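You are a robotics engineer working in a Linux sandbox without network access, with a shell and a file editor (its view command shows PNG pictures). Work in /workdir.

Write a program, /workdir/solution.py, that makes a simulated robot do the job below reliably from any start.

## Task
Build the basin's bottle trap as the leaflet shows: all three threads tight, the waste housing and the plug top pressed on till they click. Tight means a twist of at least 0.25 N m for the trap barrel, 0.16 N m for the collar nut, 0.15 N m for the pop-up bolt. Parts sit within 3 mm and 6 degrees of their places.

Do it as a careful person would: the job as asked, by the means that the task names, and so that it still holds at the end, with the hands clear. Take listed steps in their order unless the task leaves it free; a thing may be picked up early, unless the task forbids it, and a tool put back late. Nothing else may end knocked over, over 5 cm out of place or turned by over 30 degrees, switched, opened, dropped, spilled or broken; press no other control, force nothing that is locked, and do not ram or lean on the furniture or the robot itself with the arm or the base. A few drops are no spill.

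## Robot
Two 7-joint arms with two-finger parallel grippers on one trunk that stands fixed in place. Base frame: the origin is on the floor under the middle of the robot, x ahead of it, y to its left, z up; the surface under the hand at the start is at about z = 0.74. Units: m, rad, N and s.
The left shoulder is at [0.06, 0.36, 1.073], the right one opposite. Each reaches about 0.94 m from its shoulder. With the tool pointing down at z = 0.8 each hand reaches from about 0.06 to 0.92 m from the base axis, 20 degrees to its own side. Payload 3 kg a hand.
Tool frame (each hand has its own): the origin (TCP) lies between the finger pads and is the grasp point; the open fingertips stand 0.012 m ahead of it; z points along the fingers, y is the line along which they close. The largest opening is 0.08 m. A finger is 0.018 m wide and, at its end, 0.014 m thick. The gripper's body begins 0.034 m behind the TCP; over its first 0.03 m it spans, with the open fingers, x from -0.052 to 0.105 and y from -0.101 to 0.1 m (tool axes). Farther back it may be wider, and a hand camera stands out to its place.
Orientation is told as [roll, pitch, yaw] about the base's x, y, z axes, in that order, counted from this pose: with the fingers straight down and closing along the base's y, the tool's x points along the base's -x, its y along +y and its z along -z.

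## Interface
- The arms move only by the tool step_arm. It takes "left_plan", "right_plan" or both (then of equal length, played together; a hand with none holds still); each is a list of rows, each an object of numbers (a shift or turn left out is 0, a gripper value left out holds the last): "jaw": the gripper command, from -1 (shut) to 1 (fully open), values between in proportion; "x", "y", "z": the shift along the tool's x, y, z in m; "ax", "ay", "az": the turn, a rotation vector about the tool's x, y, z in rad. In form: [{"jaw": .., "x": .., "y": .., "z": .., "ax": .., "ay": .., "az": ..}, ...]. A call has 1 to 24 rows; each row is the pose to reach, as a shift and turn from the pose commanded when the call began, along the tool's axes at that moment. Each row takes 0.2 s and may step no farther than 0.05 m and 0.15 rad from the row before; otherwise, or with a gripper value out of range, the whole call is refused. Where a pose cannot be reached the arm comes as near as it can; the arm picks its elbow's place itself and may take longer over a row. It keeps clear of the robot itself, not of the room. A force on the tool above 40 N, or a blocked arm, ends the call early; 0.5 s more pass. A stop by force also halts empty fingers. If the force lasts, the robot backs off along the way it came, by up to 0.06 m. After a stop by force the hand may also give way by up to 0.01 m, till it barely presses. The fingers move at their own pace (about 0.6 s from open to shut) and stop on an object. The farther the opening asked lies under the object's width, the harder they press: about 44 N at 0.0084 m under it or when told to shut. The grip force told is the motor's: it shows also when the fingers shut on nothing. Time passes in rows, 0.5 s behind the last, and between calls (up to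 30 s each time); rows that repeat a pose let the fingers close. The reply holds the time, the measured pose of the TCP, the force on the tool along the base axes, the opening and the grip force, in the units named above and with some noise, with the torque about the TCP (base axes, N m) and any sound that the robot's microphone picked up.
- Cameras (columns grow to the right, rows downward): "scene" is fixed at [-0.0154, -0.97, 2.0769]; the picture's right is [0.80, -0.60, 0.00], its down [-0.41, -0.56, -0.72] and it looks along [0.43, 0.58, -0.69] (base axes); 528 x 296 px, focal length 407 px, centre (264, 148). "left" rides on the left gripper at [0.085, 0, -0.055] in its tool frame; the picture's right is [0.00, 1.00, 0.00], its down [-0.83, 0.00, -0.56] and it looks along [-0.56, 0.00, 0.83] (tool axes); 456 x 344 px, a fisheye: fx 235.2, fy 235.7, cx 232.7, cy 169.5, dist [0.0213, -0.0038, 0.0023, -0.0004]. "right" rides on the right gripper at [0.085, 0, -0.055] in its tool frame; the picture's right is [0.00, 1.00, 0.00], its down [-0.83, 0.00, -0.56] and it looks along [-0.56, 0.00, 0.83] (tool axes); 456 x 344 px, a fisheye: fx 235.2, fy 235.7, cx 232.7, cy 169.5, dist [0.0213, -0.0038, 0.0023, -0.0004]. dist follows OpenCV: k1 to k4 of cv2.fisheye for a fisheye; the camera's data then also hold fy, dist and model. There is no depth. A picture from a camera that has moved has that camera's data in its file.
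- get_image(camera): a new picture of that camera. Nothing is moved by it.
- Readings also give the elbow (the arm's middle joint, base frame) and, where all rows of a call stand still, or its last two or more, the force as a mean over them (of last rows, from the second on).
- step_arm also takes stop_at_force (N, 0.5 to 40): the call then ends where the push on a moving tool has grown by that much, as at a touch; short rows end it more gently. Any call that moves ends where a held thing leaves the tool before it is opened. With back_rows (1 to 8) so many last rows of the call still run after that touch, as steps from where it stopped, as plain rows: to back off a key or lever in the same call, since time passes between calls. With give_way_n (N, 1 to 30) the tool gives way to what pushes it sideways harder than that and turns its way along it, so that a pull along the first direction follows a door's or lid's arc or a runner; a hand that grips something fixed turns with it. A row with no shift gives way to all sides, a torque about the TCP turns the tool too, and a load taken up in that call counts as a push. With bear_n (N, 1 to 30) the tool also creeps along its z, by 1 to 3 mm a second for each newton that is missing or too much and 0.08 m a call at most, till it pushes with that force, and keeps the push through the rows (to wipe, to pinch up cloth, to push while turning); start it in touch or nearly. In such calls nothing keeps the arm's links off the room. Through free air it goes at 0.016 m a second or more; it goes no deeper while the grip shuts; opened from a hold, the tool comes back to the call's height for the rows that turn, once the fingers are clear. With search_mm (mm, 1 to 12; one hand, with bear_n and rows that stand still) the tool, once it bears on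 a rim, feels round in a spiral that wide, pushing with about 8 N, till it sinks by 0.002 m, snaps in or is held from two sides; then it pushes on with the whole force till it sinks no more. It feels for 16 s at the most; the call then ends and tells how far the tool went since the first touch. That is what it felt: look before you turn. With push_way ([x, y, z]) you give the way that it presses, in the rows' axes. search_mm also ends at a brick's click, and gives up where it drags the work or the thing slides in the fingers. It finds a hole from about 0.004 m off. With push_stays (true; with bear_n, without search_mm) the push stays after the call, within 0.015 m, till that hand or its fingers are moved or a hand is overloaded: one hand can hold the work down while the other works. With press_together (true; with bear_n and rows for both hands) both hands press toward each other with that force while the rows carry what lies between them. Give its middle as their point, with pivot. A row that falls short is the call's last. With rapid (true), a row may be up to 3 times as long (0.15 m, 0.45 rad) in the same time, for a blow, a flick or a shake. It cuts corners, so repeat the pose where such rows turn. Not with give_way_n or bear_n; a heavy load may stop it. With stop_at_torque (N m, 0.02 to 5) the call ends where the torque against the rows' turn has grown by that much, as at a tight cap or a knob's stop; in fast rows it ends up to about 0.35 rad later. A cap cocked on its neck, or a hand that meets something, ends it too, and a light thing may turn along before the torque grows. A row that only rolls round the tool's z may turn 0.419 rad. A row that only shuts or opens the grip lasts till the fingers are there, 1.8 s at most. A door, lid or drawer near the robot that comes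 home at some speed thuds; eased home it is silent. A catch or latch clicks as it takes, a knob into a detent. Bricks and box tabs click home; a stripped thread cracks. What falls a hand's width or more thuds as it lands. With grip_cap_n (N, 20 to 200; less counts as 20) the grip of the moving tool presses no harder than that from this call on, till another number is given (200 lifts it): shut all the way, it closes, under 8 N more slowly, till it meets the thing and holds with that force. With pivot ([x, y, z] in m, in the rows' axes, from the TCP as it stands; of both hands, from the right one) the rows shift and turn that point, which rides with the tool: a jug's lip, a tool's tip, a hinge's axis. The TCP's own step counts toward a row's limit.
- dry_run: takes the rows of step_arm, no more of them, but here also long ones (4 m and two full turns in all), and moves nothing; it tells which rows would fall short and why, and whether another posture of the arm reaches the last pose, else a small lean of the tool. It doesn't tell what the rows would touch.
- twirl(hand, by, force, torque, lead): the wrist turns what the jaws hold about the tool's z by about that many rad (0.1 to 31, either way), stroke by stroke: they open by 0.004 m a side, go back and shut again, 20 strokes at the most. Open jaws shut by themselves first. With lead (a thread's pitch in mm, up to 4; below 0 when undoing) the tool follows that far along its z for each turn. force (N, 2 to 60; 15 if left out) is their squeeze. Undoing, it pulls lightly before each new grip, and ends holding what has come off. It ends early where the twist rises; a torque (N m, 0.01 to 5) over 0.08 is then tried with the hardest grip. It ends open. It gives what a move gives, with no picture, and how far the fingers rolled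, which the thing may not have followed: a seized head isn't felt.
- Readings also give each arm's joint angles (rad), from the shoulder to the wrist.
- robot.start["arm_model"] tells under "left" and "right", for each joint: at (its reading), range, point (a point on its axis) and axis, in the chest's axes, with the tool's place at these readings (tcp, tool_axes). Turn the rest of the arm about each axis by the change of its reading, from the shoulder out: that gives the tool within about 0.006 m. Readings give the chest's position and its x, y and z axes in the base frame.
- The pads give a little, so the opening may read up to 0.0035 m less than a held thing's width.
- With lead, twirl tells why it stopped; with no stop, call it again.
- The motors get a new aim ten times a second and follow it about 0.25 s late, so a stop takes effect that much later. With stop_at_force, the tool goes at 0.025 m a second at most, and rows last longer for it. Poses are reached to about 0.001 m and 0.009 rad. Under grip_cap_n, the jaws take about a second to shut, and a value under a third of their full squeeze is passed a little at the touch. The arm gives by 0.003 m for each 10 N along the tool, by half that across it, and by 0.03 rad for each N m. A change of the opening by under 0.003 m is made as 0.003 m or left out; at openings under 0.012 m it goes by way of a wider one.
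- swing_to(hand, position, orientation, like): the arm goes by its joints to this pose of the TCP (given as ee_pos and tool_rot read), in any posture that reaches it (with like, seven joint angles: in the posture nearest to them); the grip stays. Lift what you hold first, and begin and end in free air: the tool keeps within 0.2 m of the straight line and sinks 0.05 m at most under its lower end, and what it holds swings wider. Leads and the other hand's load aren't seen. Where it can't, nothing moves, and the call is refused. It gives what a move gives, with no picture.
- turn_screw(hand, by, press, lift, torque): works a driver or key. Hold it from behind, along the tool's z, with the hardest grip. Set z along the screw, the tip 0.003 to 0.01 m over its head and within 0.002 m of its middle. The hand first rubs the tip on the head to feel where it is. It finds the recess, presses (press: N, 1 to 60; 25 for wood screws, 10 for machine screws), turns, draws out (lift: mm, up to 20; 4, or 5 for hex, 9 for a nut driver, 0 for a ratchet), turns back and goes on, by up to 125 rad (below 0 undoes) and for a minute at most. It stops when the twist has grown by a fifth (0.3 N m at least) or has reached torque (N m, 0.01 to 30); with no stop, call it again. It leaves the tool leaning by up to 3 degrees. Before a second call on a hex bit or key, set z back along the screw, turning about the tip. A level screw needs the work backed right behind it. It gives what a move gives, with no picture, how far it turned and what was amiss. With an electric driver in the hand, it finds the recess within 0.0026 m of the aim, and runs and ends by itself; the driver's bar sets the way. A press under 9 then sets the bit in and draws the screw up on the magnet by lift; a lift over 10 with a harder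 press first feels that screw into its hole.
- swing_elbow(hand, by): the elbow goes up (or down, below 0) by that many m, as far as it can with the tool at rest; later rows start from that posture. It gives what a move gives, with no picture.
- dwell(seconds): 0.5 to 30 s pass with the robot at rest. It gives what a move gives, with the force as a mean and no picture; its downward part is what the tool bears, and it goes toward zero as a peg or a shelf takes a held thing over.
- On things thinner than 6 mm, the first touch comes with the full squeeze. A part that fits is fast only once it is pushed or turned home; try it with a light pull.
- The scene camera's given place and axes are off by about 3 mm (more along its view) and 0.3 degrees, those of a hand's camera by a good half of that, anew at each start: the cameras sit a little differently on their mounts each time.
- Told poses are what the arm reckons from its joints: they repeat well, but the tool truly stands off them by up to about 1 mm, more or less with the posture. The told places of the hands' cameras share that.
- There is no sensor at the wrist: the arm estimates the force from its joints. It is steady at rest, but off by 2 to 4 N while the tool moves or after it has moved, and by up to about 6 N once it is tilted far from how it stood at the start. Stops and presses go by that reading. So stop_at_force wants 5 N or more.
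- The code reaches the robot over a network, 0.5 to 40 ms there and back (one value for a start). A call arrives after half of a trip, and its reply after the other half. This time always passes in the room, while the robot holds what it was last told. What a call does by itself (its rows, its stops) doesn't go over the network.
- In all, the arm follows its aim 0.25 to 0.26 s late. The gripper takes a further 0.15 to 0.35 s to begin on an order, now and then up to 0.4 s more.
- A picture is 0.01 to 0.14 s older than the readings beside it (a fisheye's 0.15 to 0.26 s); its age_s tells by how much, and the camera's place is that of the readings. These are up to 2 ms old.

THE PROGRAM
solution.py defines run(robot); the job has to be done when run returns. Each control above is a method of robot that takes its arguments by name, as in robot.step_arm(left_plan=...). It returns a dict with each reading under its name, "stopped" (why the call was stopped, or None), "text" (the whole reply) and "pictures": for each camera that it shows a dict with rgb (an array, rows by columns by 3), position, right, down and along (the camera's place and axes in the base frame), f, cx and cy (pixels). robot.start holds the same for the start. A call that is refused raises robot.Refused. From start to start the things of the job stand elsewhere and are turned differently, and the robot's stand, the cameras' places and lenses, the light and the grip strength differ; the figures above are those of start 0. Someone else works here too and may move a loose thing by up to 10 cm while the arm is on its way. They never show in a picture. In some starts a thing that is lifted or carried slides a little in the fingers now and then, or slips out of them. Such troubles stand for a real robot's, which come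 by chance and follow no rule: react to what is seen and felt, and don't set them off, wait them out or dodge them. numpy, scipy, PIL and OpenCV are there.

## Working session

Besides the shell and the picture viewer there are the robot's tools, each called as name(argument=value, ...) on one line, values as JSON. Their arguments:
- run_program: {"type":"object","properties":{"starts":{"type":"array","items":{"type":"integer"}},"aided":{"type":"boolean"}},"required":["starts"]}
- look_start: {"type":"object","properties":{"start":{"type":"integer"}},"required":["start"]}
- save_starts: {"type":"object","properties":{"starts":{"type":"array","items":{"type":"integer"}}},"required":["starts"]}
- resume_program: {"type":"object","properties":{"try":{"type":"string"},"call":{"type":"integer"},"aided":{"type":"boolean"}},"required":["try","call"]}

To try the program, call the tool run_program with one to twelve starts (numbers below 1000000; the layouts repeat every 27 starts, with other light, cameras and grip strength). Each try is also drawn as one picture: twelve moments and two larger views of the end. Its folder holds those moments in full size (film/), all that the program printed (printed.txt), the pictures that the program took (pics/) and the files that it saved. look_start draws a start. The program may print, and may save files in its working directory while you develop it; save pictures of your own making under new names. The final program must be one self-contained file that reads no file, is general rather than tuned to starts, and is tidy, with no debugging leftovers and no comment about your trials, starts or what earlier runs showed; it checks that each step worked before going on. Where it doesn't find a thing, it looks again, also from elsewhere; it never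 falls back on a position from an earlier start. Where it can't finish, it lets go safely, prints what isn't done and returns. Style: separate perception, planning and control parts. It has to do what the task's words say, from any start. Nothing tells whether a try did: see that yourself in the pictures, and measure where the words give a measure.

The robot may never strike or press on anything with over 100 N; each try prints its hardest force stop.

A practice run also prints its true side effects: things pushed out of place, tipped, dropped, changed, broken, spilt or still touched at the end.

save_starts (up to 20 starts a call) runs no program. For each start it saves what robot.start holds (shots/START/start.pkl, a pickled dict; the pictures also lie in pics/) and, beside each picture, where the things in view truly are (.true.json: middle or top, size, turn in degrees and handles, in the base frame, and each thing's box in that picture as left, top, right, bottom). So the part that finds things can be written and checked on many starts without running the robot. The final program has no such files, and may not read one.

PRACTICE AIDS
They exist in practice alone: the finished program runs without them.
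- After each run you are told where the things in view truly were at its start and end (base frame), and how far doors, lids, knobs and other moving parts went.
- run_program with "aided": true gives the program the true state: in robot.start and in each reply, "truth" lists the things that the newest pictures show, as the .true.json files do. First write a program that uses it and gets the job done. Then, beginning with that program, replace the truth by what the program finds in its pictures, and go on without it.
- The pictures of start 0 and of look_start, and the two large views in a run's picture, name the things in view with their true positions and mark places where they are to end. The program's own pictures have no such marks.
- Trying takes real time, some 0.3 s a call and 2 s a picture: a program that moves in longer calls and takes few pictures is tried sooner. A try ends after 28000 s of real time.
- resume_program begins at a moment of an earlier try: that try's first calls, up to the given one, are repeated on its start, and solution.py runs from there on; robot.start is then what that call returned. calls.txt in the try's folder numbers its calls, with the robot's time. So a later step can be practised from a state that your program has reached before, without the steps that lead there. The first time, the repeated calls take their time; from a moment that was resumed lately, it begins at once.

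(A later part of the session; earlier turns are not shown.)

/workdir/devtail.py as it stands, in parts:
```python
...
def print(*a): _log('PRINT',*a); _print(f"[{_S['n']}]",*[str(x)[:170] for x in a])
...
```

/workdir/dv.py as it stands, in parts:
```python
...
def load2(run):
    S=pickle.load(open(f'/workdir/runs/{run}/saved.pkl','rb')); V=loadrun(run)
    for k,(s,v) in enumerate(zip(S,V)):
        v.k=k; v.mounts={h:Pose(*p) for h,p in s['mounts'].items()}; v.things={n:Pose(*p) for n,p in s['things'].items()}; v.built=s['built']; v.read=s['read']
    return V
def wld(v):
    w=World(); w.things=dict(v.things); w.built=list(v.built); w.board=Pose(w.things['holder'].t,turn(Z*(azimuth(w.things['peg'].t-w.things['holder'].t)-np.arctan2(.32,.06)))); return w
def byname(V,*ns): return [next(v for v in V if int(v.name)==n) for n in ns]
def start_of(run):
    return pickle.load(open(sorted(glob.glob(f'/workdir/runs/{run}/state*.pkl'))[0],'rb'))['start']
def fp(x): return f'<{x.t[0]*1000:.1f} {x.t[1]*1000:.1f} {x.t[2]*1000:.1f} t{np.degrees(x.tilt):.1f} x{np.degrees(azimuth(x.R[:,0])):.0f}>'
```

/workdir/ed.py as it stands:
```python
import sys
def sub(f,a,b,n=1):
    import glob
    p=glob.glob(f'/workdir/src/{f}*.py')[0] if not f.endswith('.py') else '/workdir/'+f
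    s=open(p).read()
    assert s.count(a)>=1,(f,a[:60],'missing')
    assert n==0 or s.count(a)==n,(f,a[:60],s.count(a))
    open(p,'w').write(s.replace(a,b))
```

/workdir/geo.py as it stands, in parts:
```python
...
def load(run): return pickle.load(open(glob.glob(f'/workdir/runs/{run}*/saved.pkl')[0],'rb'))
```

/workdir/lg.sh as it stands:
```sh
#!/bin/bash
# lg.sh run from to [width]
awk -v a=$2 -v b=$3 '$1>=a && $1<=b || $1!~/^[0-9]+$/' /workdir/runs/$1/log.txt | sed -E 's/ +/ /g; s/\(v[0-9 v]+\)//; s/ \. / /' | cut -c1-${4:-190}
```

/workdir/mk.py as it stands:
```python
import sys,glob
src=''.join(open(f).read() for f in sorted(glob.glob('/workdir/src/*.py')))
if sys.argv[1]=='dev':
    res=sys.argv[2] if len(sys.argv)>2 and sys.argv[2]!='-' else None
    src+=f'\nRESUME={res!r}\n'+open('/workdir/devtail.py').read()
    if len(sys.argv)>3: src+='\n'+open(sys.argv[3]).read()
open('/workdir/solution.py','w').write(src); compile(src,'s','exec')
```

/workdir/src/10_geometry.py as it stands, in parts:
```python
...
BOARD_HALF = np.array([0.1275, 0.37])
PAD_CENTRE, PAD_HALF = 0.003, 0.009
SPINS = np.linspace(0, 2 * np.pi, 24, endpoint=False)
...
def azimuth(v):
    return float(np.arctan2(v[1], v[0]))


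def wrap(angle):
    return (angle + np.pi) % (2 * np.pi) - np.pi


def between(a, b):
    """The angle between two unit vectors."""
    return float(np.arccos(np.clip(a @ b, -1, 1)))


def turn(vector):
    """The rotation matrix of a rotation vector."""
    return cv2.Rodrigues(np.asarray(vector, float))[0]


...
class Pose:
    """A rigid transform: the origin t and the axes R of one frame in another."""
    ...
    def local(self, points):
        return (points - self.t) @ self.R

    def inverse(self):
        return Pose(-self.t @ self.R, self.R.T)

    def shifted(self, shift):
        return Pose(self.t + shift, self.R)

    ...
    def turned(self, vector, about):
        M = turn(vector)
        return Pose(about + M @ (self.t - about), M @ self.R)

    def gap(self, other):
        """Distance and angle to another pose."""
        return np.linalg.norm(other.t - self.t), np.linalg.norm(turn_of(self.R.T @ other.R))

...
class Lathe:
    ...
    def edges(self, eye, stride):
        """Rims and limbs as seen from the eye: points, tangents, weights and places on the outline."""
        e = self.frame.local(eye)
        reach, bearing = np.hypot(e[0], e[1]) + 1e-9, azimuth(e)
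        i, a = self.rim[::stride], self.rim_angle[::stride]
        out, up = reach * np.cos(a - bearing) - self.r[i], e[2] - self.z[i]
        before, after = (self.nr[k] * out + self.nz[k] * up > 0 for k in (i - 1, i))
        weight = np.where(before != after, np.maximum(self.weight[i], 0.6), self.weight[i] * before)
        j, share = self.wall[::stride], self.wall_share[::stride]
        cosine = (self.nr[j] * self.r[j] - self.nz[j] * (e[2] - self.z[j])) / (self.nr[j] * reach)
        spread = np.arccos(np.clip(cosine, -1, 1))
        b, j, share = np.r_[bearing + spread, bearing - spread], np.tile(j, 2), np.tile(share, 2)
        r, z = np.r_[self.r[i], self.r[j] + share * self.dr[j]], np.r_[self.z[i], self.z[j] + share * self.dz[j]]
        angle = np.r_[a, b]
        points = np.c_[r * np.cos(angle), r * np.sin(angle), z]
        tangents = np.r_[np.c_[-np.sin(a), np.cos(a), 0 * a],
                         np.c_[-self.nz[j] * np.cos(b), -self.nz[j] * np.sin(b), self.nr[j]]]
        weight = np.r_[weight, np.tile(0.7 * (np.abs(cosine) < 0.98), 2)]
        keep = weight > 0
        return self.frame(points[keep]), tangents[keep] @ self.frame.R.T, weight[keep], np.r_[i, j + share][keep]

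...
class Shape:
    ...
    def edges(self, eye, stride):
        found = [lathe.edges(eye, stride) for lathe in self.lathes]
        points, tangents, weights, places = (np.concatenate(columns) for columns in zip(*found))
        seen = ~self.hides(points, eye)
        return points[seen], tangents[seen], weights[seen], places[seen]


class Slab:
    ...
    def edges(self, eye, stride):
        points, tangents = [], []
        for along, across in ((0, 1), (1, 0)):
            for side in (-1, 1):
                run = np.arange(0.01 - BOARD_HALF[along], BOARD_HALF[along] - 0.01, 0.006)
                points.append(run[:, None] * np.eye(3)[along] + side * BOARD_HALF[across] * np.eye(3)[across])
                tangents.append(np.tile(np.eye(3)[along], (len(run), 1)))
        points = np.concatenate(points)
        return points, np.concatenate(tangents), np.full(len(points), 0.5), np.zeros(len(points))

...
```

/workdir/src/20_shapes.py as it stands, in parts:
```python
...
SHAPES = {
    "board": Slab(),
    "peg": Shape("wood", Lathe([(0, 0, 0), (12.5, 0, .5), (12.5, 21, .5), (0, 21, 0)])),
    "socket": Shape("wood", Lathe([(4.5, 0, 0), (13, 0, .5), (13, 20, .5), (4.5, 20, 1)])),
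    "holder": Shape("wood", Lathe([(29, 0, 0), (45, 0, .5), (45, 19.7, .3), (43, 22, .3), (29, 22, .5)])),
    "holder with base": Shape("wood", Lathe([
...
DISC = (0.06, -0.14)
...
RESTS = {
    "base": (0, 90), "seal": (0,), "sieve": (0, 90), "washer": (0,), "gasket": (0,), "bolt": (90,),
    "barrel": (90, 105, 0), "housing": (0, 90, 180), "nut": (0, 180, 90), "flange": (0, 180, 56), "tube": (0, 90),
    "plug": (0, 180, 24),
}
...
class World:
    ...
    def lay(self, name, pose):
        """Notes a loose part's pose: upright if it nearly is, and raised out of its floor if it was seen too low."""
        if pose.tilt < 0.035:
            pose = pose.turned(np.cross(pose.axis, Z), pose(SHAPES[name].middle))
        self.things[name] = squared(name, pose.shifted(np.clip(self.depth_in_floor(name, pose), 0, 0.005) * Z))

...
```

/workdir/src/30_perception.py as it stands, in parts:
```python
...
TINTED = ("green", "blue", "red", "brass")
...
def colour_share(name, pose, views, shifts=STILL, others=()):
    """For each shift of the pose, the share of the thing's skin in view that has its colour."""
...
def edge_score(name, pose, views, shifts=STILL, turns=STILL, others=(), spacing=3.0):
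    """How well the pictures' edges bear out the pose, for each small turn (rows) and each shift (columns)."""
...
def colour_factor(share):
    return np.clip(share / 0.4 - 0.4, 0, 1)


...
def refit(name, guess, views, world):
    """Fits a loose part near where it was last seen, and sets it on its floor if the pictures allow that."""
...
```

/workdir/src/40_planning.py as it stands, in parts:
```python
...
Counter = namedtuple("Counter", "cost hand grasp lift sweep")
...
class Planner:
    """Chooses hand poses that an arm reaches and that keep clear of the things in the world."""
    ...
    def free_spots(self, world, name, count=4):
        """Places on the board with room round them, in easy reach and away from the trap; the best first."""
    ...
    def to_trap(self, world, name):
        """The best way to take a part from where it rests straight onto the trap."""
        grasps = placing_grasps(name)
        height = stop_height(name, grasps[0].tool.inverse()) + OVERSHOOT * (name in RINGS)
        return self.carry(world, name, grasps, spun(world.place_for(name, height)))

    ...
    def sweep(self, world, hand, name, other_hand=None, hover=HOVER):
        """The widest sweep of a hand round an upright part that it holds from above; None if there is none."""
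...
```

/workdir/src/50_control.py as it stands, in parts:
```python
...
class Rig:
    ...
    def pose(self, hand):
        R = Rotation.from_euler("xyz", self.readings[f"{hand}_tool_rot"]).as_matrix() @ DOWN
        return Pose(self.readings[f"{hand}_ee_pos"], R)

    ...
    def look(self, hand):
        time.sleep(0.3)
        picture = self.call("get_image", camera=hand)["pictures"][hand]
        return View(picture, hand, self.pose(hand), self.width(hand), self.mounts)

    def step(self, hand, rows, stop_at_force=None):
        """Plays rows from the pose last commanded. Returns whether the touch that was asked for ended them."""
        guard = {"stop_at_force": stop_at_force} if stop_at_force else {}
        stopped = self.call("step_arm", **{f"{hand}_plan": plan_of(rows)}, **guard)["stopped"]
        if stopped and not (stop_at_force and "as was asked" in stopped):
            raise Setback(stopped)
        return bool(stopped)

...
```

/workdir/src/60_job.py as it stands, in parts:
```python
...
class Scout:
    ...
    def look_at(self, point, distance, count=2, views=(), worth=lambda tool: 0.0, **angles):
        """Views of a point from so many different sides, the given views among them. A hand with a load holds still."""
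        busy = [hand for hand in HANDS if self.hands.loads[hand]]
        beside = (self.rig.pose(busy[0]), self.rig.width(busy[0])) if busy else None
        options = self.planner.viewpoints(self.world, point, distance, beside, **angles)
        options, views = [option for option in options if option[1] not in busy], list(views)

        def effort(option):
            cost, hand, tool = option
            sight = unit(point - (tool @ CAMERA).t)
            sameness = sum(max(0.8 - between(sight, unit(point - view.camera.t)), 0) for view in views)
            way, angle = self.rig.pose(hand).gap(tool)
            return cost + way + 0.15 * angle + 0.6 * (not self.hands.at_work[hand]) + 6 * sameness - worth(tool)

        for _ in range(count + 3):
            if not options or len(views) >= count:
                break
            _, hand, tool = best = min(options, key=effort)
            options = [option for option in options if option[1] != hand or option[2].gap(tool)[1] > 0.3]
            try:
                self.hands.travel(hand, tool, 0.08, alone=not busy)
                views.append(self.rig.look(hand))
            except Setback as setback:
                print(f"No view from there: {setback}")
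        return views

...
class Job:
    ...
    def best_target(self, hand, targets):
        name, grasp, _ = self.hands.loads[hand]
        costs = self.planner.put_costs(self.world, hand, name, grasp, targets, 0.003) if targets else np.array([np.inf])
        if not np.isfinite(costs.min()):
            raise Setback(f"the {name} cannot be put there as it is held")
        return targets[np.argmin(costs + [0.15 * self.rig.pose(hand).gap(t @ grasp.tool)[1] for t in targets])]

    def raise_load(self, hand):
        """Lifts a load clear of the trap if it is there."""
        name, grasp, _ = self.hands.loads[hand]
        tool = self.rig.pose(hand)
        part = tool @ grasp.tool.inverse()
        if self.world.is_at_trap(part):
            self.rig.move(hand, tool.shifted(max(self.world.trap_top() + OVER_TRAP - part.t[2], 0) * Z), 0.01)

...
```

```bash
cd /workdir; sed -n 1,175p src/30_perception.py; sed -n 420,520p src/30_perception.py
```

```text
# ======================================================================
# Perception
# ======================================================================

SURE, DOUBTFUL = 0.56, 0.36
# The trap's own rims bear out some parts even where they are missing; these need a higher score there.
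SEEN_ON_TRAP = {"tube": 0.5, "washer": 0.42, "nut": 0.44, "housing": 0.45, "flange": 0.58, "plug": 0.48}
TINTED = ("green", "blue", "red", "brass")
STILL = np.zeros((1, 3))
# How far a fit may shift and turn a thing: a loose one, one on its floor, one that rests level there,
# one on the trap, and one on the trap whose height is known.
FREE = (0.004, 0.004, 0.004, 0.15, 0.15, 0.15)
GROUNDED = (0.004, 0.004, 0.0002, 0.05, 0.05, 0.15)
FLAT = (0.004, 0.004, 0.0002, 0.002, 0.002, 0.15)
ON_TRAP = (0.002, 0.002, 0.002, 0.015, 0.015, 0.1)
AT_HEIGHT = (0.002, 0.002, 0.0003, 0.01, 0.01, 0.1)


class View:
    """A hand camera's picture with the camera's model and the hand's pose."""

    BINS = 12

    def __init__(self, picture, hand, tool, opening, mounts):
        self.hand, self.tool, self.opening, self.mounts = hand, tool, opening, mounts
        u, _, v = np.linalg.svd(np.array([picture["right"], picture["down"], picture["along"]], float).T)
        self.told = Pose(picture["position"], u @ v)
        self.focal = np.array([picture["f"], picture.get("fy", picture["f"])])
        self.centre = np.array([picture["cx"], picture["cy"]])
        self.distortion = np.r_[picture["dist"][::-1], 1.0]
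        image = cv2.GaussianBlur(np.asarray(picture["rgb"], np.float32), (0, 0), 0.6)
        self.size = image.shape[:2]
        self.open_to = self._sight_range()
        sample = image[self.open_to > 1][::5] + 10
        image /= np.median(sample / sample.mean(axis=1, keepdims=True), axis=0)
        red, green, blue = np.moveaxis(image, 2, 0)
        self.light = (red + green + blue) / 3
        self.warm, self.leafy = (red - blue) / (3 * self.light + 30), (green - (red + blue) / 2) / (3 * self.light + 30)
        self._kept = {}

    @property
    def camera(self):
        return self.told @ self.mounts[self.hand]

    def seen_from(self, frame):
        """The same view in another frame."""
        view = copy.copy(self)
        view.told, view.tool = frame.inverse() @ self.told, frame.inverse() @ self.tool
        return view

    def project(self, points):
        p = self.camera.local(points)
        aside = np.sqrt(p[..., 0] ** 2 + p[..., 1] ** 2) + 1e-12
        angle = np.minimum(np.arctan2(aside, p[..., 2]), 1.6)
        scale = angle * np.polyval(self.distortion, angle * angle) / aside
        return p[..., :2] * scale[..., None] * self.focal + self.centre

    def slopes(self, points):
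        """How the pixels move with the points: one 3 by 2 matrix a point."""
        return (self.project(points[:, None] + 1e-5 * np.eye(3)) - self.project(points)[:, None]) / 1e-5

    def _sight_range(self):
        """For each pixel, how far the view is free of the hand itself."""
        free = np.full(self.size, 9.0, np.float32)
        half = self.opening / 2
        blocks = [[(-0.01, 0.019, y, y + 0.021, -0.06, -0.035)] for y in np.arange(-0.105, 0.1, 0.021)]
        for side in (-1, 1):
            pad = (-0.009, 0.009, side * half, side * (half + 0.013), -0.007, 0.012)
            knuckle = (-0.008, 0.008, side * (half + 0.005), side * (half + 0.016), -0.012, -0.005)
            root = (-0.008, 0.008, side * (half + 0.016), side * (half + 0.03), -0.04, -0.028)
            blocks += [[pad], [knuckle, root]]
        for boxes in blocks:
            corners = self.tool(np.array([(x, y, z) for b in boxes for x in b[:2] for y in b[2:4] for z in b[4:]]))
            hull = cv2.convexHull(np.rint(self.project(corners)).astype(np.int32))
            cv2.fillConvexPoly(free, hull, float(np.linalg.norm(corners - self.camera.t, axis=1).min()))
        v, u = np.indices(self.size)
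        free[np.hypot((u - self.centre[0]) / self.focal[0], (v - self.centre[1]) / self.focal[1]) > 1.1] = 0
        free[[0, -1]], free[:, [0, -1]] = 0, 0
        return cv2.erode(free, np.ones((5, 5), np.uint8))

    def spots(self, points):
        """The flat index of each point's pixel, and whether the camera sees that far there."""
        pixels = (self.project(points) + 0.5).astype(np.int32)
        index = pixels[..., 1].clip(0, self.size[0] - 1) * self.size[1] + pixels[..., 0].clip(0, self.size[1] - 1)
        ray = points - self.camera.t
        return index, self.open_to.take(index) ** 2 > np.einsum("...i,...i", ray, ray)

    def shows(self, points):
        return self.spots(points)[1]

    def _keep(self, key, make):
        if key not in self._kept:
            self._kept[key] = make()
        return self._kept[key]

    def features(self, tinted):
        """The picture's channels, weighted for a thing that stands out by its hue or by its brightness."""
        weights = (0.25, 150, 150) if tinted else (1, 60, 60)
        return self._keep(("features", tinted),
                          lambda: np.dstack([self.light, self.warm, self.leafy]) * np.float32(weights))

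    def edge_maps(self, tinted):
        """How much each pixel's neighbourhood looks like an edge, for each direction of the edge's normal."""
        def make():
            gx, gy = (cv2.Sobel(self.features(tinted), cv2.CV_32F, *order) / 8 for order in ((1, 0), (0, 1)))
            xx, xy, yy = (gx * gx).sum(axis=2), (gx * gy).sum(axis=2), (gy * gy).sum(axis=2)
            strength, angle = np.sqrt(xx + yy), 0.5 * np.arctan2(2 * xy, xx - yy)
            v, u = np.indices(self.size, np.float32)
            sure = np.clip((strength - 1.5) / (8 if tinted else 5), 0, 1)
            for side in (-1, 1):
                sure *= strength >= cv2.remap(strength, u + side * np.cos(angle), v + side * np.sin(angle),
                                              cv2.INTER_LINEAR)
            layers = [sure * np.maximum(np.cos(2 * angle - 2 * np.pi * k / self.BINS), 0) ** 3
                      for k in range(self.BINS)]
            maps = np.array([cv2.GaussianBlur(cv2.dilate(layer, np.ones((3, 3))), (0, 0), 0.8) for layer in layers])
            return (maps - 0.7 * np.roll(maps, self.BINS // 2, axis=0)).astype(np.float16)
        return self._keep(("edges", tinted), make)

    def colour_map(self, colour):
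        """Which pixels may belong to a thing of this colour."""
        def make():
            warm, leafy = self.warm, self.leafy
            neutral = (np.abs(warm) < 0.09) & (np.abs(leafy) < 0.035)
            return {"green": leafy > 0.06, "blue": warm < -0.12, "red": (leafy < -0.05) & (warm > 0.06),
                    "brass": (warm > 0.13) & (leafy > 0.005), "wood": (warm > 0.08) & (np.abs(leafy) < 0.035),
                    "white": neutral & (self.light > 115), "black": self.light < 70, "neutral": neutral}[colour]
        return self._keep(colour, make)

    def find_edges(self, pixels, normals, reach, tinted):
        """The offset of the likeliest edge along each normal and how clear it is."""
        offsets = np.arange(-reach - 1, reach + 1.01, 0.5)
        along = normals[:, ::-1] * (1, -1)
        profile = 0
        for aside in (-1, 0, 1):
            at = (pixels + aside * along)[:, None] + offsets[:, None] * normals[:, None]
            profile += cv2.remap(self.features(tinted), at.astype(np.float32), None, cv2.INTER_CUBIC) / 3
        slope = np.linalg.norm(profile[:, 2:] - profile[:, :-2], axis=2)
        low, mid, high = slope[:, :-2], slope[:, 1:-1], slope[:, 2:]
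        offsets = offsets[2:-2]
        merit = ((mid >= low) & (mid > high)) * np.sqrt(mid) * np.exp(-0.7 * (offsets / reach) ** 2)
        n, best = np.arange(len(pixels)), merit.argmax(axis=1)
        low, mid, high = low[n, best], mid[n, best], high[n, best]
        fine = 0.25 * (high - low) / np.maximum(2 * mid - low - high, 1e-3)
        return offsets[best] + np.clip(fine, -0.5, 0.5), (merit[n, best] > 0) * np.clip((mid - 1.5) / 8, 0, 1)


class Contour:
    """The edges of a thing that a view should show."""

    def __init__(self, view, name, pose, others=(), spacing=3.0, clipped=True):
        shape, eye = SHAPES[name], view.camera.t
        distance = np.linalg.norm(pose(shape.middle) - eye)
        stride = max(1, int(round(spacing * distance / view.focal[0] / Lathe.STEP)))
        points, tangents, weights, places = shape.edges(pose.local(eye), stride)
        points, tangents = pose(points), tangents @ pose.R.T
        seen = view.shows(points) if clipped else np.ones(len(points), bool)
        for other, place in others:
            if other != name:
                seen &= ~SHAPES[other].hides(place.local(points), place.local(eye))
        self.points, self.places, self.tinted = points[seen], places[seen], shape.colour in TINTED
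        self.pixels, self.slopes = view.project(self.points), view.slopes(self.points)
        along = np.einsum("ni,nij->nj", tangents[seen], self.slopes)
        self.weights = weights[seen] * np.minimum(np.linalg.norm(along, axis=1) * distance / view.focal[0], 1)
        self.normals = unit(along[:, ::-1] * (1, -1))
        angles = np.arctan2(self.normals[:, 1], self.normals[:, 0])
        self.layers = np.rint(angles / np.pi * View.BINS).astype(int) % View.BINS * view.open_to.size


def fit(things, views, spreads, others=(), reaches=(4, 3, 2, 1.5, 1.5), calibrate=False):
    """Moves the things' poses, and with calibrate the cameras' mounts, till their edges meet the pictures'.

    spreads holds, for each thing, how far its shift and turn may lie off the first guess, by base axes.
    Returns the new poses and, for each thing, the share of its edges that were found.
    above, near = skin[:, 2] - world.floor(skin, -0.004), skin[:, 2] - world.floor(skin, 0.004)
    if above.min() < -0.006 or near.min() > 0.012:
        return False
    return all((SHAPES[other].distance(place.local(skin)) < -0.001).mean() < 0.03
               for other, place in world.others(name))


def patches(name, rest, views, world, low, high):
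    """Splits the bounds into patches: a centre, its views and the shifts from it at which the colour fits.

    Patches with much of the thing's colour on the board come first.
    """
    counts = np.ceil((high - low) / 0.11).astype(int)
    size, found = (high - low) / counts, []
    step = 0.003 if SHAPES[name].round and abs(rest.axis[2]) > 0.99 else 0.005
    grid = lattice([step * X, step * Y], (size / 2 / step + 1).astype(int))
    for index in np.ndindex(*counts):
        centre = np.r_[low + (np.array(index) + 0.5) * size, BOARD_Z]
        near = best_views(views, centre, 3)
        if near:
            shifts = grid + (world.floor(centre + grid) - BOARD_Z)[:, None] * Z
            share = colour_share(name, rest.shifted(centre), near, shifts) * (world.credit(centre + shifts) > 0)
            for other, _ in world.others(name):
                share *= np.linalg.norm((centre + shifts - world.middle(other))[:, :2], axis=1) > 0.022
            if share.max() > 0.22:
                hope = (share ** 4 * np.where(shifts[:, 2] < -0.004, 0.02, 1)).sum()
                found.append((hope, centre, near, shifts[share > 0.22]))
    return [patch[1:] for patch in sorted(found, key=lambda patch: -patch[0])]


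def guesses_in(name, rests, patch):
    """The likeliest poses in a patch, with their scores."""
    centre, near, shifts = patch
    found = []
    for rest in rests:
        pose = rest.shifted(centre)
        score = edge_score(name, pose, near, shifts, spacing=5.0)[0] * colour_factor(colour_share(name, pose, near, shifts))
        for _ in range(2):
            best = score.argmax()
            found.append((score[best], pose.shifted(shifts[best])))
            score = score * (np.linalg.norm(shifts - shifts[best], axis=1) > 0.015)
    return sorted(found, key=lambda guess: -guess[0])[:4]


def search(name, views, world, low, high, tilts=None, refuted=lambda pose: False):
    """Looks for a thing that rests with its middle within the bounds. Returns the best score and pose."""
    best, others = (0.0, None), world.others(name)
    for tilt in tilts or RESTS[name]:
        rests = list(resting_poses(name, tilt))
        todo, guesses = patches(name, rests[0], views, world, low, high), []
        while todo:
            count = len(todo) if len(rests) == 1 else 1 if best[0] == 0 and len(todo) > 12 else 3
            guesses += [guess for patch in todo[:count] for guess in guesses_in(name, rests, patch)]
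            todo, guesses = todo[count:], sorted(guesses, key=lambda guess: -guess[0])
            for _ in range(6 if len(rests) == 1 or not todo else 2):
                if not guesses or guesses[0][0] < max(0.07, 0.25 * best[0]):
                    break
                guess = guesses.pop(0)[1]
                near = best_views(views, guess(SHAPES[name].middle), 4)
                score, pose = settle(name, sharpen(name, guess, near[:3], others, 0.003, 0.16), near, others)
                in_view = max((view.shows(pose(SHAPES[name].skin)).mean() for view in near), default=0)
                score *= min(1.5 * in_view, 1) * float(world.credit(pose(SHAPES[name].middle)))
                if score > best[0] and is_possible(name, pose, world) and not refuted(pose):
                    best = (score, pose)
            if best[0] > SURE:
                return best
    return best


def find_board(views, low, high):
    """The board's pose, from the holder in its middle and its outline; None if it isn't seen."""
    for name in ("holder with base", "holder"):
        score, holder = search(name, views, World(), low, high, (0,))
        if score > 0.27:
            break
    else:
        return None
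    guesses = [Pose([*holder.t[:2], BOARD_Z], turn(yaw * Z)) for yaw in np.arange(-0.6, 0.6, 0.008)]
    board = max(guesses, key=lambda guess: edge_score("board", guess, views)[0, 0])
    board = fit({"board": board}, views, {"board": [0.002, 0.002, 1e-6, 1e-6, 1e-6, 0.02]})[0]["board"]
    return Pose([*holder.t[:2], BOARD_Z], board.R)


def calibrate(views, world):
    """Corrects the cameras' mounts, and the world's things with them, from views of them from many sides."""
    spreads = {name: FLAT if name in ("holder", "base") else FREE for name in world.things}
    things = {name: pose for name, pose in world.things.items() if name not in ("peg", "socket")}
    things = fit(things, views, spreads, reaches=(6, 5, 4, 3, 2, 1.5), calibrate=True)[0]
    world.things.update(things)
    world.set_board(Pose(things["holder"].t, world.board.R).at_height(BOARD_Z))
```

```bash
cd /workdir; ./lg.sh 051_start289 780 876 200 | grep 'flange\|bolt' | grep -v 'travel\|_leave\|look_at\|swing\|feel\|refit\|ripple' | head -20
```

```text
 875 1390 fit_on_trap bolt  -> (0.4984 <791.3 70.2 910.7 t0.4 x0>) mid[0.7911, 0.0703, 0.9407] TRUTH [0.791, 0.07, 0.941] t0 y-126.0 
```

```bash
cd /workdir; ./lg.sh 051_start289 660 876 200 | grep 'flange\|bolt' | grep -v 'travel\|_leave\|look_at\|swing\|feel\|refit\|ripple' | tail -22
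```

```text
 673 1021 fit_held flange <9.4 -0.0 22.4 t154.0 x-163>  -> (0.6033 <9.5 -0.2 22.7 t153.9 x-163>) d[0.0, -0.0002, 0.0003] a0.002 mid[0.7953, -0.137, 0.7864] TRUTH [0.794, -0.137, 0.787] t0 y2.0 
 673 1021 put_on right flange [24]
 679 1028 fit_held flange <9.5 -0.2 22.7 t153.9 x-163>  -> (0.6042 <9.5 -0.3 22.8 t153.8 x-163>) d[0.0, -0.0001, 0.0001] a0.002 mid[0.7915, 0.0691, 0.9682] TRUTH [0.79, 0.07, 0.969] t0 y2.0 
 679 1028 fit_slid flange <9.5 -0.2 22.7 t153.9 x-163>  -> (0.629 <7.4 -0.3 24.4 t154.0 x-163>) d[-0.002, -0.0001, 0.0017] a0.003 mid[0.7939, 0.0697, 0.9676] TRUTH [0.79, 0.07, 0.969] t0 y2.0 
 679 1028 aim_at housing  ((flange <791.1 70.1 957.3 t0.2 x46>) (flange <791.5 69.0 958.7 t0.5 x0>)) -> True <792.6 68.9 891.6 t0.3 x0>TRUTH [0.791, 0.07, 0.913] t0 y106.0 
 689 1044 fit_on_trap flange  -> (0.7322 <793.3 67.6 921.5 t0.5 x-0>) mid[0.7933, 0.0676, 0.931] TRUTH [0.792, 0.069, 0.931] t0 y2.0 
 689 1044 ===== bolt real1870 cpu154
 689 1044 inspect bolt
 700 1065 to_trap bolt -> Carry(2.1 right G<5.9 -0.0 45.7 t115.0 x180>w0.022) 
 707 1074 take right bolt G<5.9 -0.0 45.7 t115.0 x180>w0.022
 713 1082 fit_held bolt <-39.0 -0.0 24.7 t115.0 x180>  -> (0.4975 <-39.0 -0.0 24.8 t115.1 x180>) d[0.0, -0.0, 0.0001] a0.002 mid[0.8584, -0.1508, 0.7884] TRUTH [0.858, -0.15, 0.789] t90 y108.0 
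 713 1082 put_on right bolt [24]
 720 1094 fit_held bolt <-39.0 -0.0 24.8 t115.1 x180>  -> (0.5093 <-38.7 0.1 25.2 t114.7 x180>) d[0.0003, 0.0001, 0.0004] a0.007 mid[0.7938, 0.0675, 0.9935] TRUTH [0.793, 0.068, 0.994] t0 y-165.0 
 720 1094 fit_slid bolt <-39.0 -0.0 24.8 t115.1 x180>  -> (0.6472 <-35.8 0.3 31.1 t121.6 x-180>) d[0.0032, 0.0003, 0.0063] a0.112 mid[0.7966, 0.0665, 0.9934] TRUTH [0.793, 0.068, 0.994] t0 y-165.0 
 720 1094 fit_slid bolt <-39.0 -0.0 24.8 t115.1 x180>  -> (0.6472 <-35.8 0.3 31.1 t121.6 x-180>) d[0.0032, 0.0003, 0.0063] a0.112 mid[0.7966, 0.0665, 0.9934] TRUTH [0.793, 0.068, 0.994] t0 y-165.0 
 720 1094 fit_held bolt <-39.0 -0.0 24.8 t115.1 x180>  -> (0.5093 <-38.7 0.1 25.2 t114.7 x180>) d[0.0003, 0.0001, 0.0004] a0.007 mid[0.7938, 0.0675, 0.9935] TRUTH [0.793, 0.068, 0.994] t0 y-165.0 
 720 1094 aim_at flange  ((bolt <793.0 68.4 962.5 t0.7 x-149>) (bolt <793.6 67.5 963.5 t0.2 x165>)) -> True <793.4 67.8 922.0 t0.4 x-0>TRUTH [0.792, 0.069, 0.931] t0 y2.0 
 737 1118 fit_on_trap bolt  -> (0.6089 <793.8 68.1 918.7 t0.3 x-0>) mid[0.7939, 0.0682, 0.9487] TRUTH [0.792, 0.069, 0.948] t1 y-165.0 
 737 1118 turn_part bolt 37.07
 745 1134 aim_at bolt  -> True <792.1 69.5 918.0 t0.2 x-0>TRUTH [0.792, 0.069, 0.948] t1 y-165.0 
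 751 1141 wind bolt (2.025 left <-0.1 -0.2 45.1 t176.0 x-127> 2.618) 37.07
 875 1390 fit_on_trap bolt  -> (0.4984 <791.3 70.2 910.7 t0.4 x0>) mid[0.7911, 0.0703, 0.9407] TRUTH [0.791, 0.07, 0.941] t0 y-126.0 
```

```bash
cd /workdir; cat > tmp/e.py <<'EOF'
import sys; sys.path.insert(0,'/workdir')
from ed import sub
sub('20', """        \"\"\"Whether a part sits on the trap, straight and as deep as it goes without being pressed or turned.\"\"\"
""", """        \"\"\"Whether a part sits on the trap, straight and as deep as it goes without being pressed or turned.

        The trap has play in the holder, so the higher parts may stand farther off.
        \"\"\"
""")
sub('20', """            straight, highest = off < 0.003 and pose.tilt < 0.12, step.rest + 0.0035
""", """            straight = off < max(0.003, 0.028 * step.seat) and pose.tilt < 0.12
            highest = step.rest + 0.0035
""")
EOF
python tmp/e.py; awk 'length>120{print FILENAME":"FNR": "$0}' src/*.py; cat > tmp/unused.py <<'EOF'
import ast,re,glob,collections
src=''.join(open(f).read() for f in sorted(glob.glob('/workdir/src/*.py')))
t=ast.parse(src)
words=collections.Counter(re.findall(r'[A-Za-z_]\w*',re.sub(r'#.*','',re.sub(r'""".*?"""','',src,flags=re.S))))
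defs=set()
for n in ast.walk(t):
    if isinstance(n,(ast.FunctionDef,ast.ClassDef)): defs.add(n.name)
    if isinstance(n,ast.Name) and isinstance(n.ctx,ast.Store): defs.add(n.id)
    if isinstance(n,ast.Attribute) and isinstance(n.ctx,ast.Store): defs.add(n.attr)
    if isinstance(n,ast.alias): defs.add(n.asname or n.name)
    if isinstance(n,ast.arg): defs.add(n.arg)
print('once:',[d for d in defs if words[d]<2])
loads={n.attr for n in ast.walk(t) if isinstance(n,ast.Attribute) and isinstance(n.ctx,ast.Load)}
print('attr never read:',{n.attr for n in ast.walk(t) if isinstance(n,ast.Attribute) and isinstance(n.ctx,ast.Store)}-loads)
for f in ast.walk(t):
    if isinstance(f,ast.FunctionDef):
        st={n.id for n in ast.walk(f) if isinstance(n,ast.Name) and isinstance(n.ctx,ast.Store)}|{a.arg for a in f.args.args}
        ld={n.id for n in ast.walk(f) if isinstance(n,ast.Name) and isinstance(n.ctx,ast.Load)}
        u=st-ld-{'_','self'}
        if u: print(f.name,u)
import builtins
allst={n.id for n in ast.walk(t) if isinstance(n,ast.Name) and isinstance(n.ctx,ast.Store)}|defs|set(dir(builtins))|{h.name for h in ast.walk(t) if isinstance(h,ast.ExceptHandler)}
print('undefined:',{n.id for n in ast.walk(t) if isinstance(n,ast.Name)}-allst)
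EOF
python tmp/unused.py
```

```text
src/30_perception.py:456:         score = edge_score(name, pose, near, shifts, spacing=5.0)[0] * colour_factor(colour_share(name, pose, near, shifts))
src/40_planning.py:387:             np.linalg.norm(local[:, :2] - DISC, axis=1) - 0.005, (BOARD_HALF - np.abs(local[:, :2])).min(axis=1) + 0.02])
src/40_planning.py:405:         targets = [foot.turned(spin * Z, 0 * Z).shifted(spot) for spot in self.free_spots(world, name) for spin in SPINS]
src/40_planning.py:555:             found += [(cost + between(tool.axis, -Z), hand, tool) for cost, tool in zip(costs, tools) if np.isfinite(cost)]
src/50_control.py:150:         rows = [np.r_[axis * sink * s + PAD_CENTRE * (Z - turn(axis * angle * s) @ Z), axis * angle * s] for s in shares]
src/60_job.py:72:         """Searches the views for a part, but not where it was twice missed from close by. Returns whether it is found."""
src/60_job.py:573:         views = self.scout.look_at(world.things["barrel"].t + 0.09 * Z, 0.18, 3, [rig.look(sweep.hand)], pitches=(0, 18))
once: ['__matmul__', '__call__']
attr never read: {'places'}
edges {'eye', 'stride'}
hides {'eye'}
look_at {'best'}
raise_load {'name'}
undefined: set()
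```

```bash
cd /workdir; cat > tmp/e.py <<'EOF'
import sys; sys.path.insert(0,'/workdir')
from ed import sub
sub('30', """        score = edge_score(name, pose, near, shifts, spacing=5.0)[0] * colour_factor(colour_share(name, pose, near, shifts))
""", """        score = edge_score(name, pose, near, shifts, spacing=5.0)[0]
        score = score * colour_factor(colour_share(name, pose, near, shifts))
""")
sub('40', """            np.linalg.norm(local[:, :2] - DISC, axis=1) - 0.005, (BOARD_HALF - np.abs(local[:, :2])).min(axis=1) + 0.02])
""", """            np.linalg.norm(local[:, :2] - DISC, axis=1) - 0.005,
            (BOARD_HALF - np.abs(local[:, :2])).min(axis=1) + 0.02])
""")
sub('40', """        targets = [foot.turned(spin * Z, 0 * Z).shifted(spot) for spot in self.free_spots(world, name) for spin in SPINS]
""", """        targets = [foot.turned(spin * Z, 0 * Z).shifted(spot)
                   for spot in self.free_spots(world, name) for spin in SPINS]
""")
sub('40', """            found += [(cost + between(tool.axis, -Z), hand, tool) for cost, tool in zip(costs, tools) if np.isfinite(cost)]
""", """            found += [(cost + between(tool.axis, -Z), hand, tool)
                      for cost, tool in zip(costs, tools) if np.isfinite(cost)]
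""")
sub('50', """        rows = [np.r_[axis * sink * s + PAD_CENTRE * (Z - turn(axis * angle * s) @ Z), axis * angle * s] for s in shares]
""", """        rows = [np.r_[axis * sink * share + PAD_CENTRE * (Z - turn(axis * angle * share) @ Z), axis * angle * share]
                for share in shares]
""")
sub('60', """Searches the views for a part, but not where it was twice missed from close by. Returns whether it is found.""",
 """Searches the views for a part, but not where close looks have twice missed it. Returns whether it's found.""")
sub('60', """        views = self.scout.look_at(world.things["barrel"].t + 0.09 * Z, 0.18, 3, [rig.look(sweep.hand)], pitches=(0, 18))
""", """        top = world.things["barrel"].t + 0.09 * Z
        views = self.scout.look_at(top, 0.18, 3, [rig.look(sweep.hand)], pitches=(0, 18))
""")
sub('60', """            _, hand, tool = best = min(options, key=effort)
""", """            _, hand, tool = min(options, key=effort)
""")
sub('60', """        name, grasp, _ = self.hands.loads[hand]
        tool = self.rig.pose(hand)
        part = tool @ grasp.tool.inverse()
""", """        tool = self.rig.pose(hand)
        part = tool @ self.hands.loads[hand].grasp.tool.inverse()
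""")
sub('10', """points, tangents, weights and places on the outline.""", """their points, tangents and weights.""")
sub('10', """weight[keep], np.r_[i, j + share][keep]""", """weight[keep]""")
sub('10', """        points, tangents, weights, places = (np""", """        points, tangents, weights = (np""")
sub('10', """weights[seen], places[seen]""", """weights[seen]""")
sub('10', """np.full(len(points), 0.5), np.zeros(len(points))""", """np.full(len(points), 0.5)""")
sub('30', """        points, tangents, weights, places = shape.edges""", """        points, tangents, weights = shape.edges""")
sub('30', """        self.points, self.places, self.tinted = points[seen], places[seen], shape.colour in TINTED""", """        self.points, self.tinted = points[seen], shape.colour in TINTED""")
EOF
python tmp/e.py; awk 'length>120{print FILENAME":"FNR": "$0}' src/*.py; python tmp/unused.py; cat > tmp/t.py <<'EOF'
exec(open('/workdir/dv.py').read())
V=load2('051_start270'); vs=byname(V,148,151); w=wld(vs[0])
print(fp(w.things['barrel']))
s,p=refit('barrel',w.things['barrel'],vs,w); print(s,fp(p),p(SHAPES['barrel'].middle+0.0175*X), vs[0].raw['barrel'])
w.lay('barrel',p); print(fp(w.things['barrel']))
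P=Planner(start_of('051_start270')); t=time.time(); c=P.to_trap(w,'barrel'); print(time.time()-t, c and (c.cost,c.hand,fp(c.grasp.tool),fp(w.things['barrel']@c.grasp.tool)))
EOF
python tmp/t.py; python mk.py dev -; cp -r src tmp/src_056
```

```text
once: ['__call__', '__matmul__']
attr never read: set()
edges {'stride', 'eye'}
hides {'eye'}
undefined: set()
<699.1 312.0 782.7 t92.3 x28>
0.5546476154801083 <698.7 307.1 780.7 t96.4 x32> [0.73148329 0.28548343 0.77304024] {'name': 'trap barrel', 'centre': [0.733, 0.286, 0.772], 'size': [0.093, 0.058, 0.072], 'yaw': 29.0, 'tilt': 93, 'foot_top_z': [0.733, 0.811]}
<698.7 307.1 781.0 t96.4 x32>
0.24097585678100586 (np.float64(4.69974643186062), 'left', '<-4.3 7.5 73.7 t115.0 x-60>', '<734.4 242.0 781.0 t144.2 x-51>')
```

```bash
cd /workdir; cat > tmp/t.py <<'EOF'
import glob,json,collections,pickle
C=collections.Counter()
for f in glob.glob('/workdir/runs/051_start*/saved.pkl')+glob.glob('/workdir/runs/04*_start*/saved.pkl'):
    S=pickle.load(open(f,'rb')); seen=set()
    for s in S:
        for t in s['truth'] or []:
            if t['name']=='trap barrel' and t['tilt']>20 and t['centre'][2]<0.785:
                seen.add((t['tilt'],t['centre'][2],tuple(t['foot_top_z'])))
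    C.update(seen)
for k,v in sorted(C.items()): print(k,v)
EOF
python tmp/t.py
```

```text
(90, 0.772, (0.735, 0.808)) 1
(93, 0.77, (0.726, 0.814)) 2
(93, 0.771, (0.728, 0.813)) 1
(93, 0.772, (0.733, 0.811)) 19
(93, 0.773, (0.733, 0.812)) 6
(94, 0.77, (0.725, 0.814)) 1
(102, 0.768, (0.727, 0.809)) 1
(102, 0.768, (0.728, 0.809)) 1
```

```bash
cd /workdir; cat > tmp/t.py <<'EOF'
exec(open('/workdir/dv.py').read())
import re
for run in sorted(glob.glob('/workdir/runs/051_start*')):
    run=run.split('/')[-1]; V=load2(run); prev=None
    for l in open(f'/workdir/runs/{run}/log.txt'):
        m=re.match(r'\s*(\d+)\s+\d+\s+refit barrel <.*?> \((v[\dv ]+)\)',l)
        if not m: continue
        vs=[V[int(k[1:])] for k in m.group(2).split()]
        w=wld(vs[-1]); 
        if 'barrel' not in w.things or 'barrel' not in vs[-1].raw: continue
        g=w.things['barrel']
        s,p=refit('barrel',g,vs,w); t=vs[-1].raw['barrel']
        print(run[-3:],m.group(1),len(vs),f'{s:.2f} t{np.degrees(p.tilt)-t["tilt"]:.1f} yaw{np.degrees(wrap(azimuth(p.R[:,0])-np.radians(t["yaw"]))):.1f}',np.round(1000*(p(SHAPES['barrel'].middle+0.0175*X)-t['centre']),1))
EOF
python tmp/t.py > tmp/o1.txt
cat > tmp/e.py <<'EOF'
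import sys; sys.path.insert(0,'/workdir')
from ed import sub
sub('20','"barrel": (90, 105, 0)','"barrel": (93, 103, 0)')
sub('30',"""(np.pi / 2 - 0.19, 0.19 - np.pi / 2)""","""(np.pi / 2 - OUTLET_DIP, OUTLET_DIP - np.pi / 2)""")
sub('20',"""OUTLET_HEIGHT = 0.037
""","""# The outlet's height on the barrel, and the angle by which it dips to the floor when the barrel lies.
OUTLET_HEIGHT, OUTLET_DIP = 0.037, 0.165
""")
sub('30',"""for tilt in set(RESTS[name]) & {0, 90, 180} for rest""","""for tilt in RESTS[name] if tilt % 90 < 5 for rest""")
sub('30',"""int(shape.round and pose.gap(Pose(R=level))[1] < 0.2)""","""int(pose.gap(Pose(R=level))[1] < 0.2)""")
EOF
python tmp/e.py; python tmp/t.py > tmp/o2.txt; paste tmp/o1.txt tmp/o2.txt | column -t -s$'\t'
```

```text
bash: column: command not found
```

```bash
cd /workdir; paste tmp/o1.txt <(cut -d' ' -f4- tmp/o2.txt) | expand -t 52
```

```text
270 119 2 0.66 t0.1 yaw0.2 [ 0.1 -0.1 -1.2]         0.66 t0.1 yaw0.2 [ 0.1 -0.1 -1.2]
270 123 1 0.65 t0.5 yaw0.2 [-0.2  1.1 -0.2]         0.61 t0.0 yaw-0.3 [0.2 0.7 1.2]
270 126 2 0.66 t0.3 yaw0.2 [-0.1  1.  -0.3]         0.64 t-0.0 yaw-0.3 [0.3 0.4 1. ]
270 143 1 0.63 t-0.2 yaw0.7 [-0.   0.5 -0.3]        0.60 t-0.0 yaw0.3 [0.2 0.4 1.1]
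270 148 1 0.58 t2.8 yaw3.0 [-1.3 -0.8  1.2]         0.55 t0.0 yaw2.1 [-1.  -1.3  1.3]
270 151 2 0.56 t3.4 yaw3.2 [-1.5 -0.5  1. ]         0.56 t3.4 yaw3.2 [-1.5 -0.5  1. ]
270 173 2 0.61 t-0.3 yaw0.2 [ 0.1 -0.4 -1.9]        0.59 t-0.1 yaw-0.0 [ 0.5 -0.2  0.1]
270 177 1 0.61 t-0.2 yaw-0.2 [ 1.1 -1.3  1.1]       0.60 t0.0 yaw0.2 [ 0.9 -1.1  0.3]
270 180 2 0.59 t0.2 yaw-0.1 [ 0.8 -1.1  0.6]        0.58 t0.0 yaw0.1 [ 0.7 -1.   0.2]
270 200 2 0.65 t-0.2 yaw0.3 [ 0.5 -0.3 -1.1]        0.63 t-0.0 yaw0.1 [ 0.7 -0.3 -0. ]
270 205 1 0.59 t0.9 yaw-0.1 [ 1.1 -1.   0.8]        0.59 t-0.0 yaw0.4 [ 0.8 -0.8  0.2]
270 208 2 0.57 t1.6 yaw-0.2 [ 0.9 -0.6  0.2]        0.56 t0.1 yaw-0.2 [ 1.1 -1.1  0.1]
271 121 2 0.55 t-0.3 yaw-0.3 [-0.2  1.1  0.1]       0.53 t-0.0 yaw-0.3 [-0.1  1.   0.8]
271 125 1 0.60 t-0.5 yaw-0.5 [-2.2 -0.   2.6]       0.60 t-0.5 yaw-0.5 [-2.2 -0.   2.6]
271 128 2 0.57 t-0.2 yaw-0.6 [-1.6  0.1  2.3]       0.53 t-0.0 yaw-0.4 [-1.4  0.3  1.2]
273 140 2 0.62 t-0.8 yaw0.7 [ 0.2  2.  -1. ]        0.59 t-0.0 yaw0.2 [0.2 1.5 0.2]
273 145 1 0.64 t-0.1 yaw-0.3 [0.1 0.7 1.4]          0.62 t-0.0 yaw-0.0 [-0.   0.9  0.3]
273 148 2 0.62 t-0.2 yaw-0.2 [0.2 0.9 1.2]          0.60 t-0.0 yaw-0.0 [0.1 1.1 0.3]
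274 142 2 0.52 t-0.1 yaw0.2 [-0.5 -0.8 -0.2]        0.51 t0.0 yaw-0.1 [-0.4 -0.5  1. ]
274 147 1 0.61 t-0.3 yaw-0.1 [1.2 0.3 2.7]          0.58 t0.0 yaw0.2 [ 0.9 -0.1  1.3]
274 150 2 0.57 t0.5 yaw-0.3 [0.9 0.5 2. ]           0.55 t0.0 yaw0.5 [0.8 0.  1.1]
275 117 2 0.54 t-0.5 yaw-1.0 [-0.   1.   3.1]       0.54 t-0.5 yaw-1.0 [-0.   1.   3.1]
275 121 1 0.59 t-0.4 yaw-1.1 [0.5 1.6 2.7]          0.59 t-0.4 yaw-1.1 [0.5 1.6 2.7]
275 124 2 0.58 t0.1 yaw-1.2 [0.7 1.5 2.5]           0.58 t0.1 yaw-1.2 [0.7 1.5 2.5]
276 128 2 0.58 t0.1 yaw-0.8 [0.1 1.  0.1]           0.58 t0.1 yaw-0.8 [0.1 1.  0.1]
276 133 1 0.53 t0.4 yaw-0.3 [ 0.9 -0.8  2.1]        0.53 t0.4 yaw-0.3 [ 0.9 -0.8  2.1]
276 136 2 0.54 t0.4 yaw-0.7 [ 1.1 -0.9  1.8]        0.46 t3.0 yaw0.6 [0.4 0.3 1.3]
280 119 2 0.49 t-0.7 yaw-0.7 [-0.4 -0.7 -0.9]       0.49 t-0.7 yaw-0.7 [-0.4 -0.7 -0.9]
280 123 1 0.51 t2.0 yaw-1.4 [-1.2  0.9  1.6]        0.47 t0.0 yaw-0.5 [-1.2  1.7  1.3]
280 126 2 0.43 t2.7 yaw-0.3 [-0.3 -0.2  0.8]        0.41 t0.0 yaw-0.5 [-0.9  1.3  1.1]
281 122 2 0.53 t-0.1 yaw0.3 [-1.4  2.3 -0.5]        0.53 t-0.1 yaw0.3 [-1.4  2.3 -0.5]
281 134 2 0.56 t0.5 yaw0.7 [-0.7  1.  -1.8]         0.56 t0.5 yaw0.7 [-0.7  1.  -1.8]
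281 138 1 0.54 t-0.1 yaw0.3 [-1.2  0.9 -0.2]        0.54 t-0.1 yaw0.3 [-1.2  0.9 -0.2]
281 141 2 0.53 t-0.1 yaw0.3 [-1.4  1.  -0.3]        0.53 t-0.1 yaw0.3 [-1.4  1.  -0.3]
281 155 1 0.58 t0.2 yaw0.8 [-0.8  0.7 -1. ]         0.58 t0.2 yaw0.8 [-0.8  0.7 -1. ]
281 161 1 0.58 t2.9 yaw2.8 [-2.7 -0.3  1.2]         0.54 t0.0 yaw2.1 [-1.8 -1.3  1.2]
281 164 2 0.53 t3.8 yaw3.1 [-3.   0.3  0.7]         0.53 t3.8 yaw3.1 [-3.   0.3  0.7]
281 182 2 0.62 t0.2 yaw0.7 [-1.1 -0.6 -0.9]         0.61 t0.0 yaw0.5 [-0.9 -0.6  0. ]
281 189 1 0.50 t2.6 yaw3.5 [-0.6 -0.5 -0.3]         0.50 t2.6 yaw3.5 [-0.6 -0.5 -0.3]
281 192 2 0.38 t2.2 yaw1.2 [ 0.5 -0.7 -1.6]         0.38 t2.2 yaw1.2 [ 0.5 -0.7 -1.6]
283 142 2 0.62 t-0.2 yaw-0.3 [-0.7 -0.3  0.1]       0.58 t-0.0 yaw-0.9 [-1.5  0.1  3.3]
283 146 1 0.63 t0.5 yaw0.1 [-1.2 -1.4 -0.2]         0.57 t0.0 yaw-0.6 [-1.   1.   3.1]
283 149 2 0.61 t0.1 yaw-0.3 [-0.6  0.   0.6]        0.57 t0.0 yaw-0.8 [-1.1  0.3  3. ]
289 120 2 0.59 t-0.1 yaw-0.1 [-0.8  0.3  0.3]       0.58 t-0.0 yaw-0.3 [-0.9  0.4  1. ]
289 124 1 0.57 t0.4 yaw-0.7 [-1.4  1.6  1.9]        0.54 t0.0 yaw-0.4 [-1.3  1.7  1.2]
289 127 2 0.53 t1.1 yaw-0.3 [-1.   0.8  1.2]        0.52 t0.0 yaw-0.1 [-1.   1.1  1. ]
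292 173 2 0.64 t-0.1 yaw0.5 [ 0.6  2.5 -0.3]        0.64 t-0.1 yaw0.5 [ 0.6  2.5 -0.3]
292 177 1 0.56 t-0.2 yaw0.6 [1.  0.7 2.4]           0.56 t-0.2 yaw0.6 [1.  0.7 2.4]
292 180 2 0.53 t0.7 yaw-0.7 [1.4 0.3 2.5]           0.53 t0.7 yaw-0.7 [1.4 0.3 2.5]
294 136 2 0.54 t-0.5 yaw178.2 [32.1  0.9 -2.4]      0.54 t-0.5 yaw178.2 [32.1  0.9 -2.4]
294 140 1 0.52 t2.1 yaw175.9 [31.6  0.  -2. ]       0.48 t-0.0 yaw178.4 [32.8  2.9  1.2]
294 143 2 0.46 t3.1 yaw175.9 [31.7 -0.4 -3.4]       0.46 t3.1 yaw175.9 [31.7 -0.4 -3.4]
```

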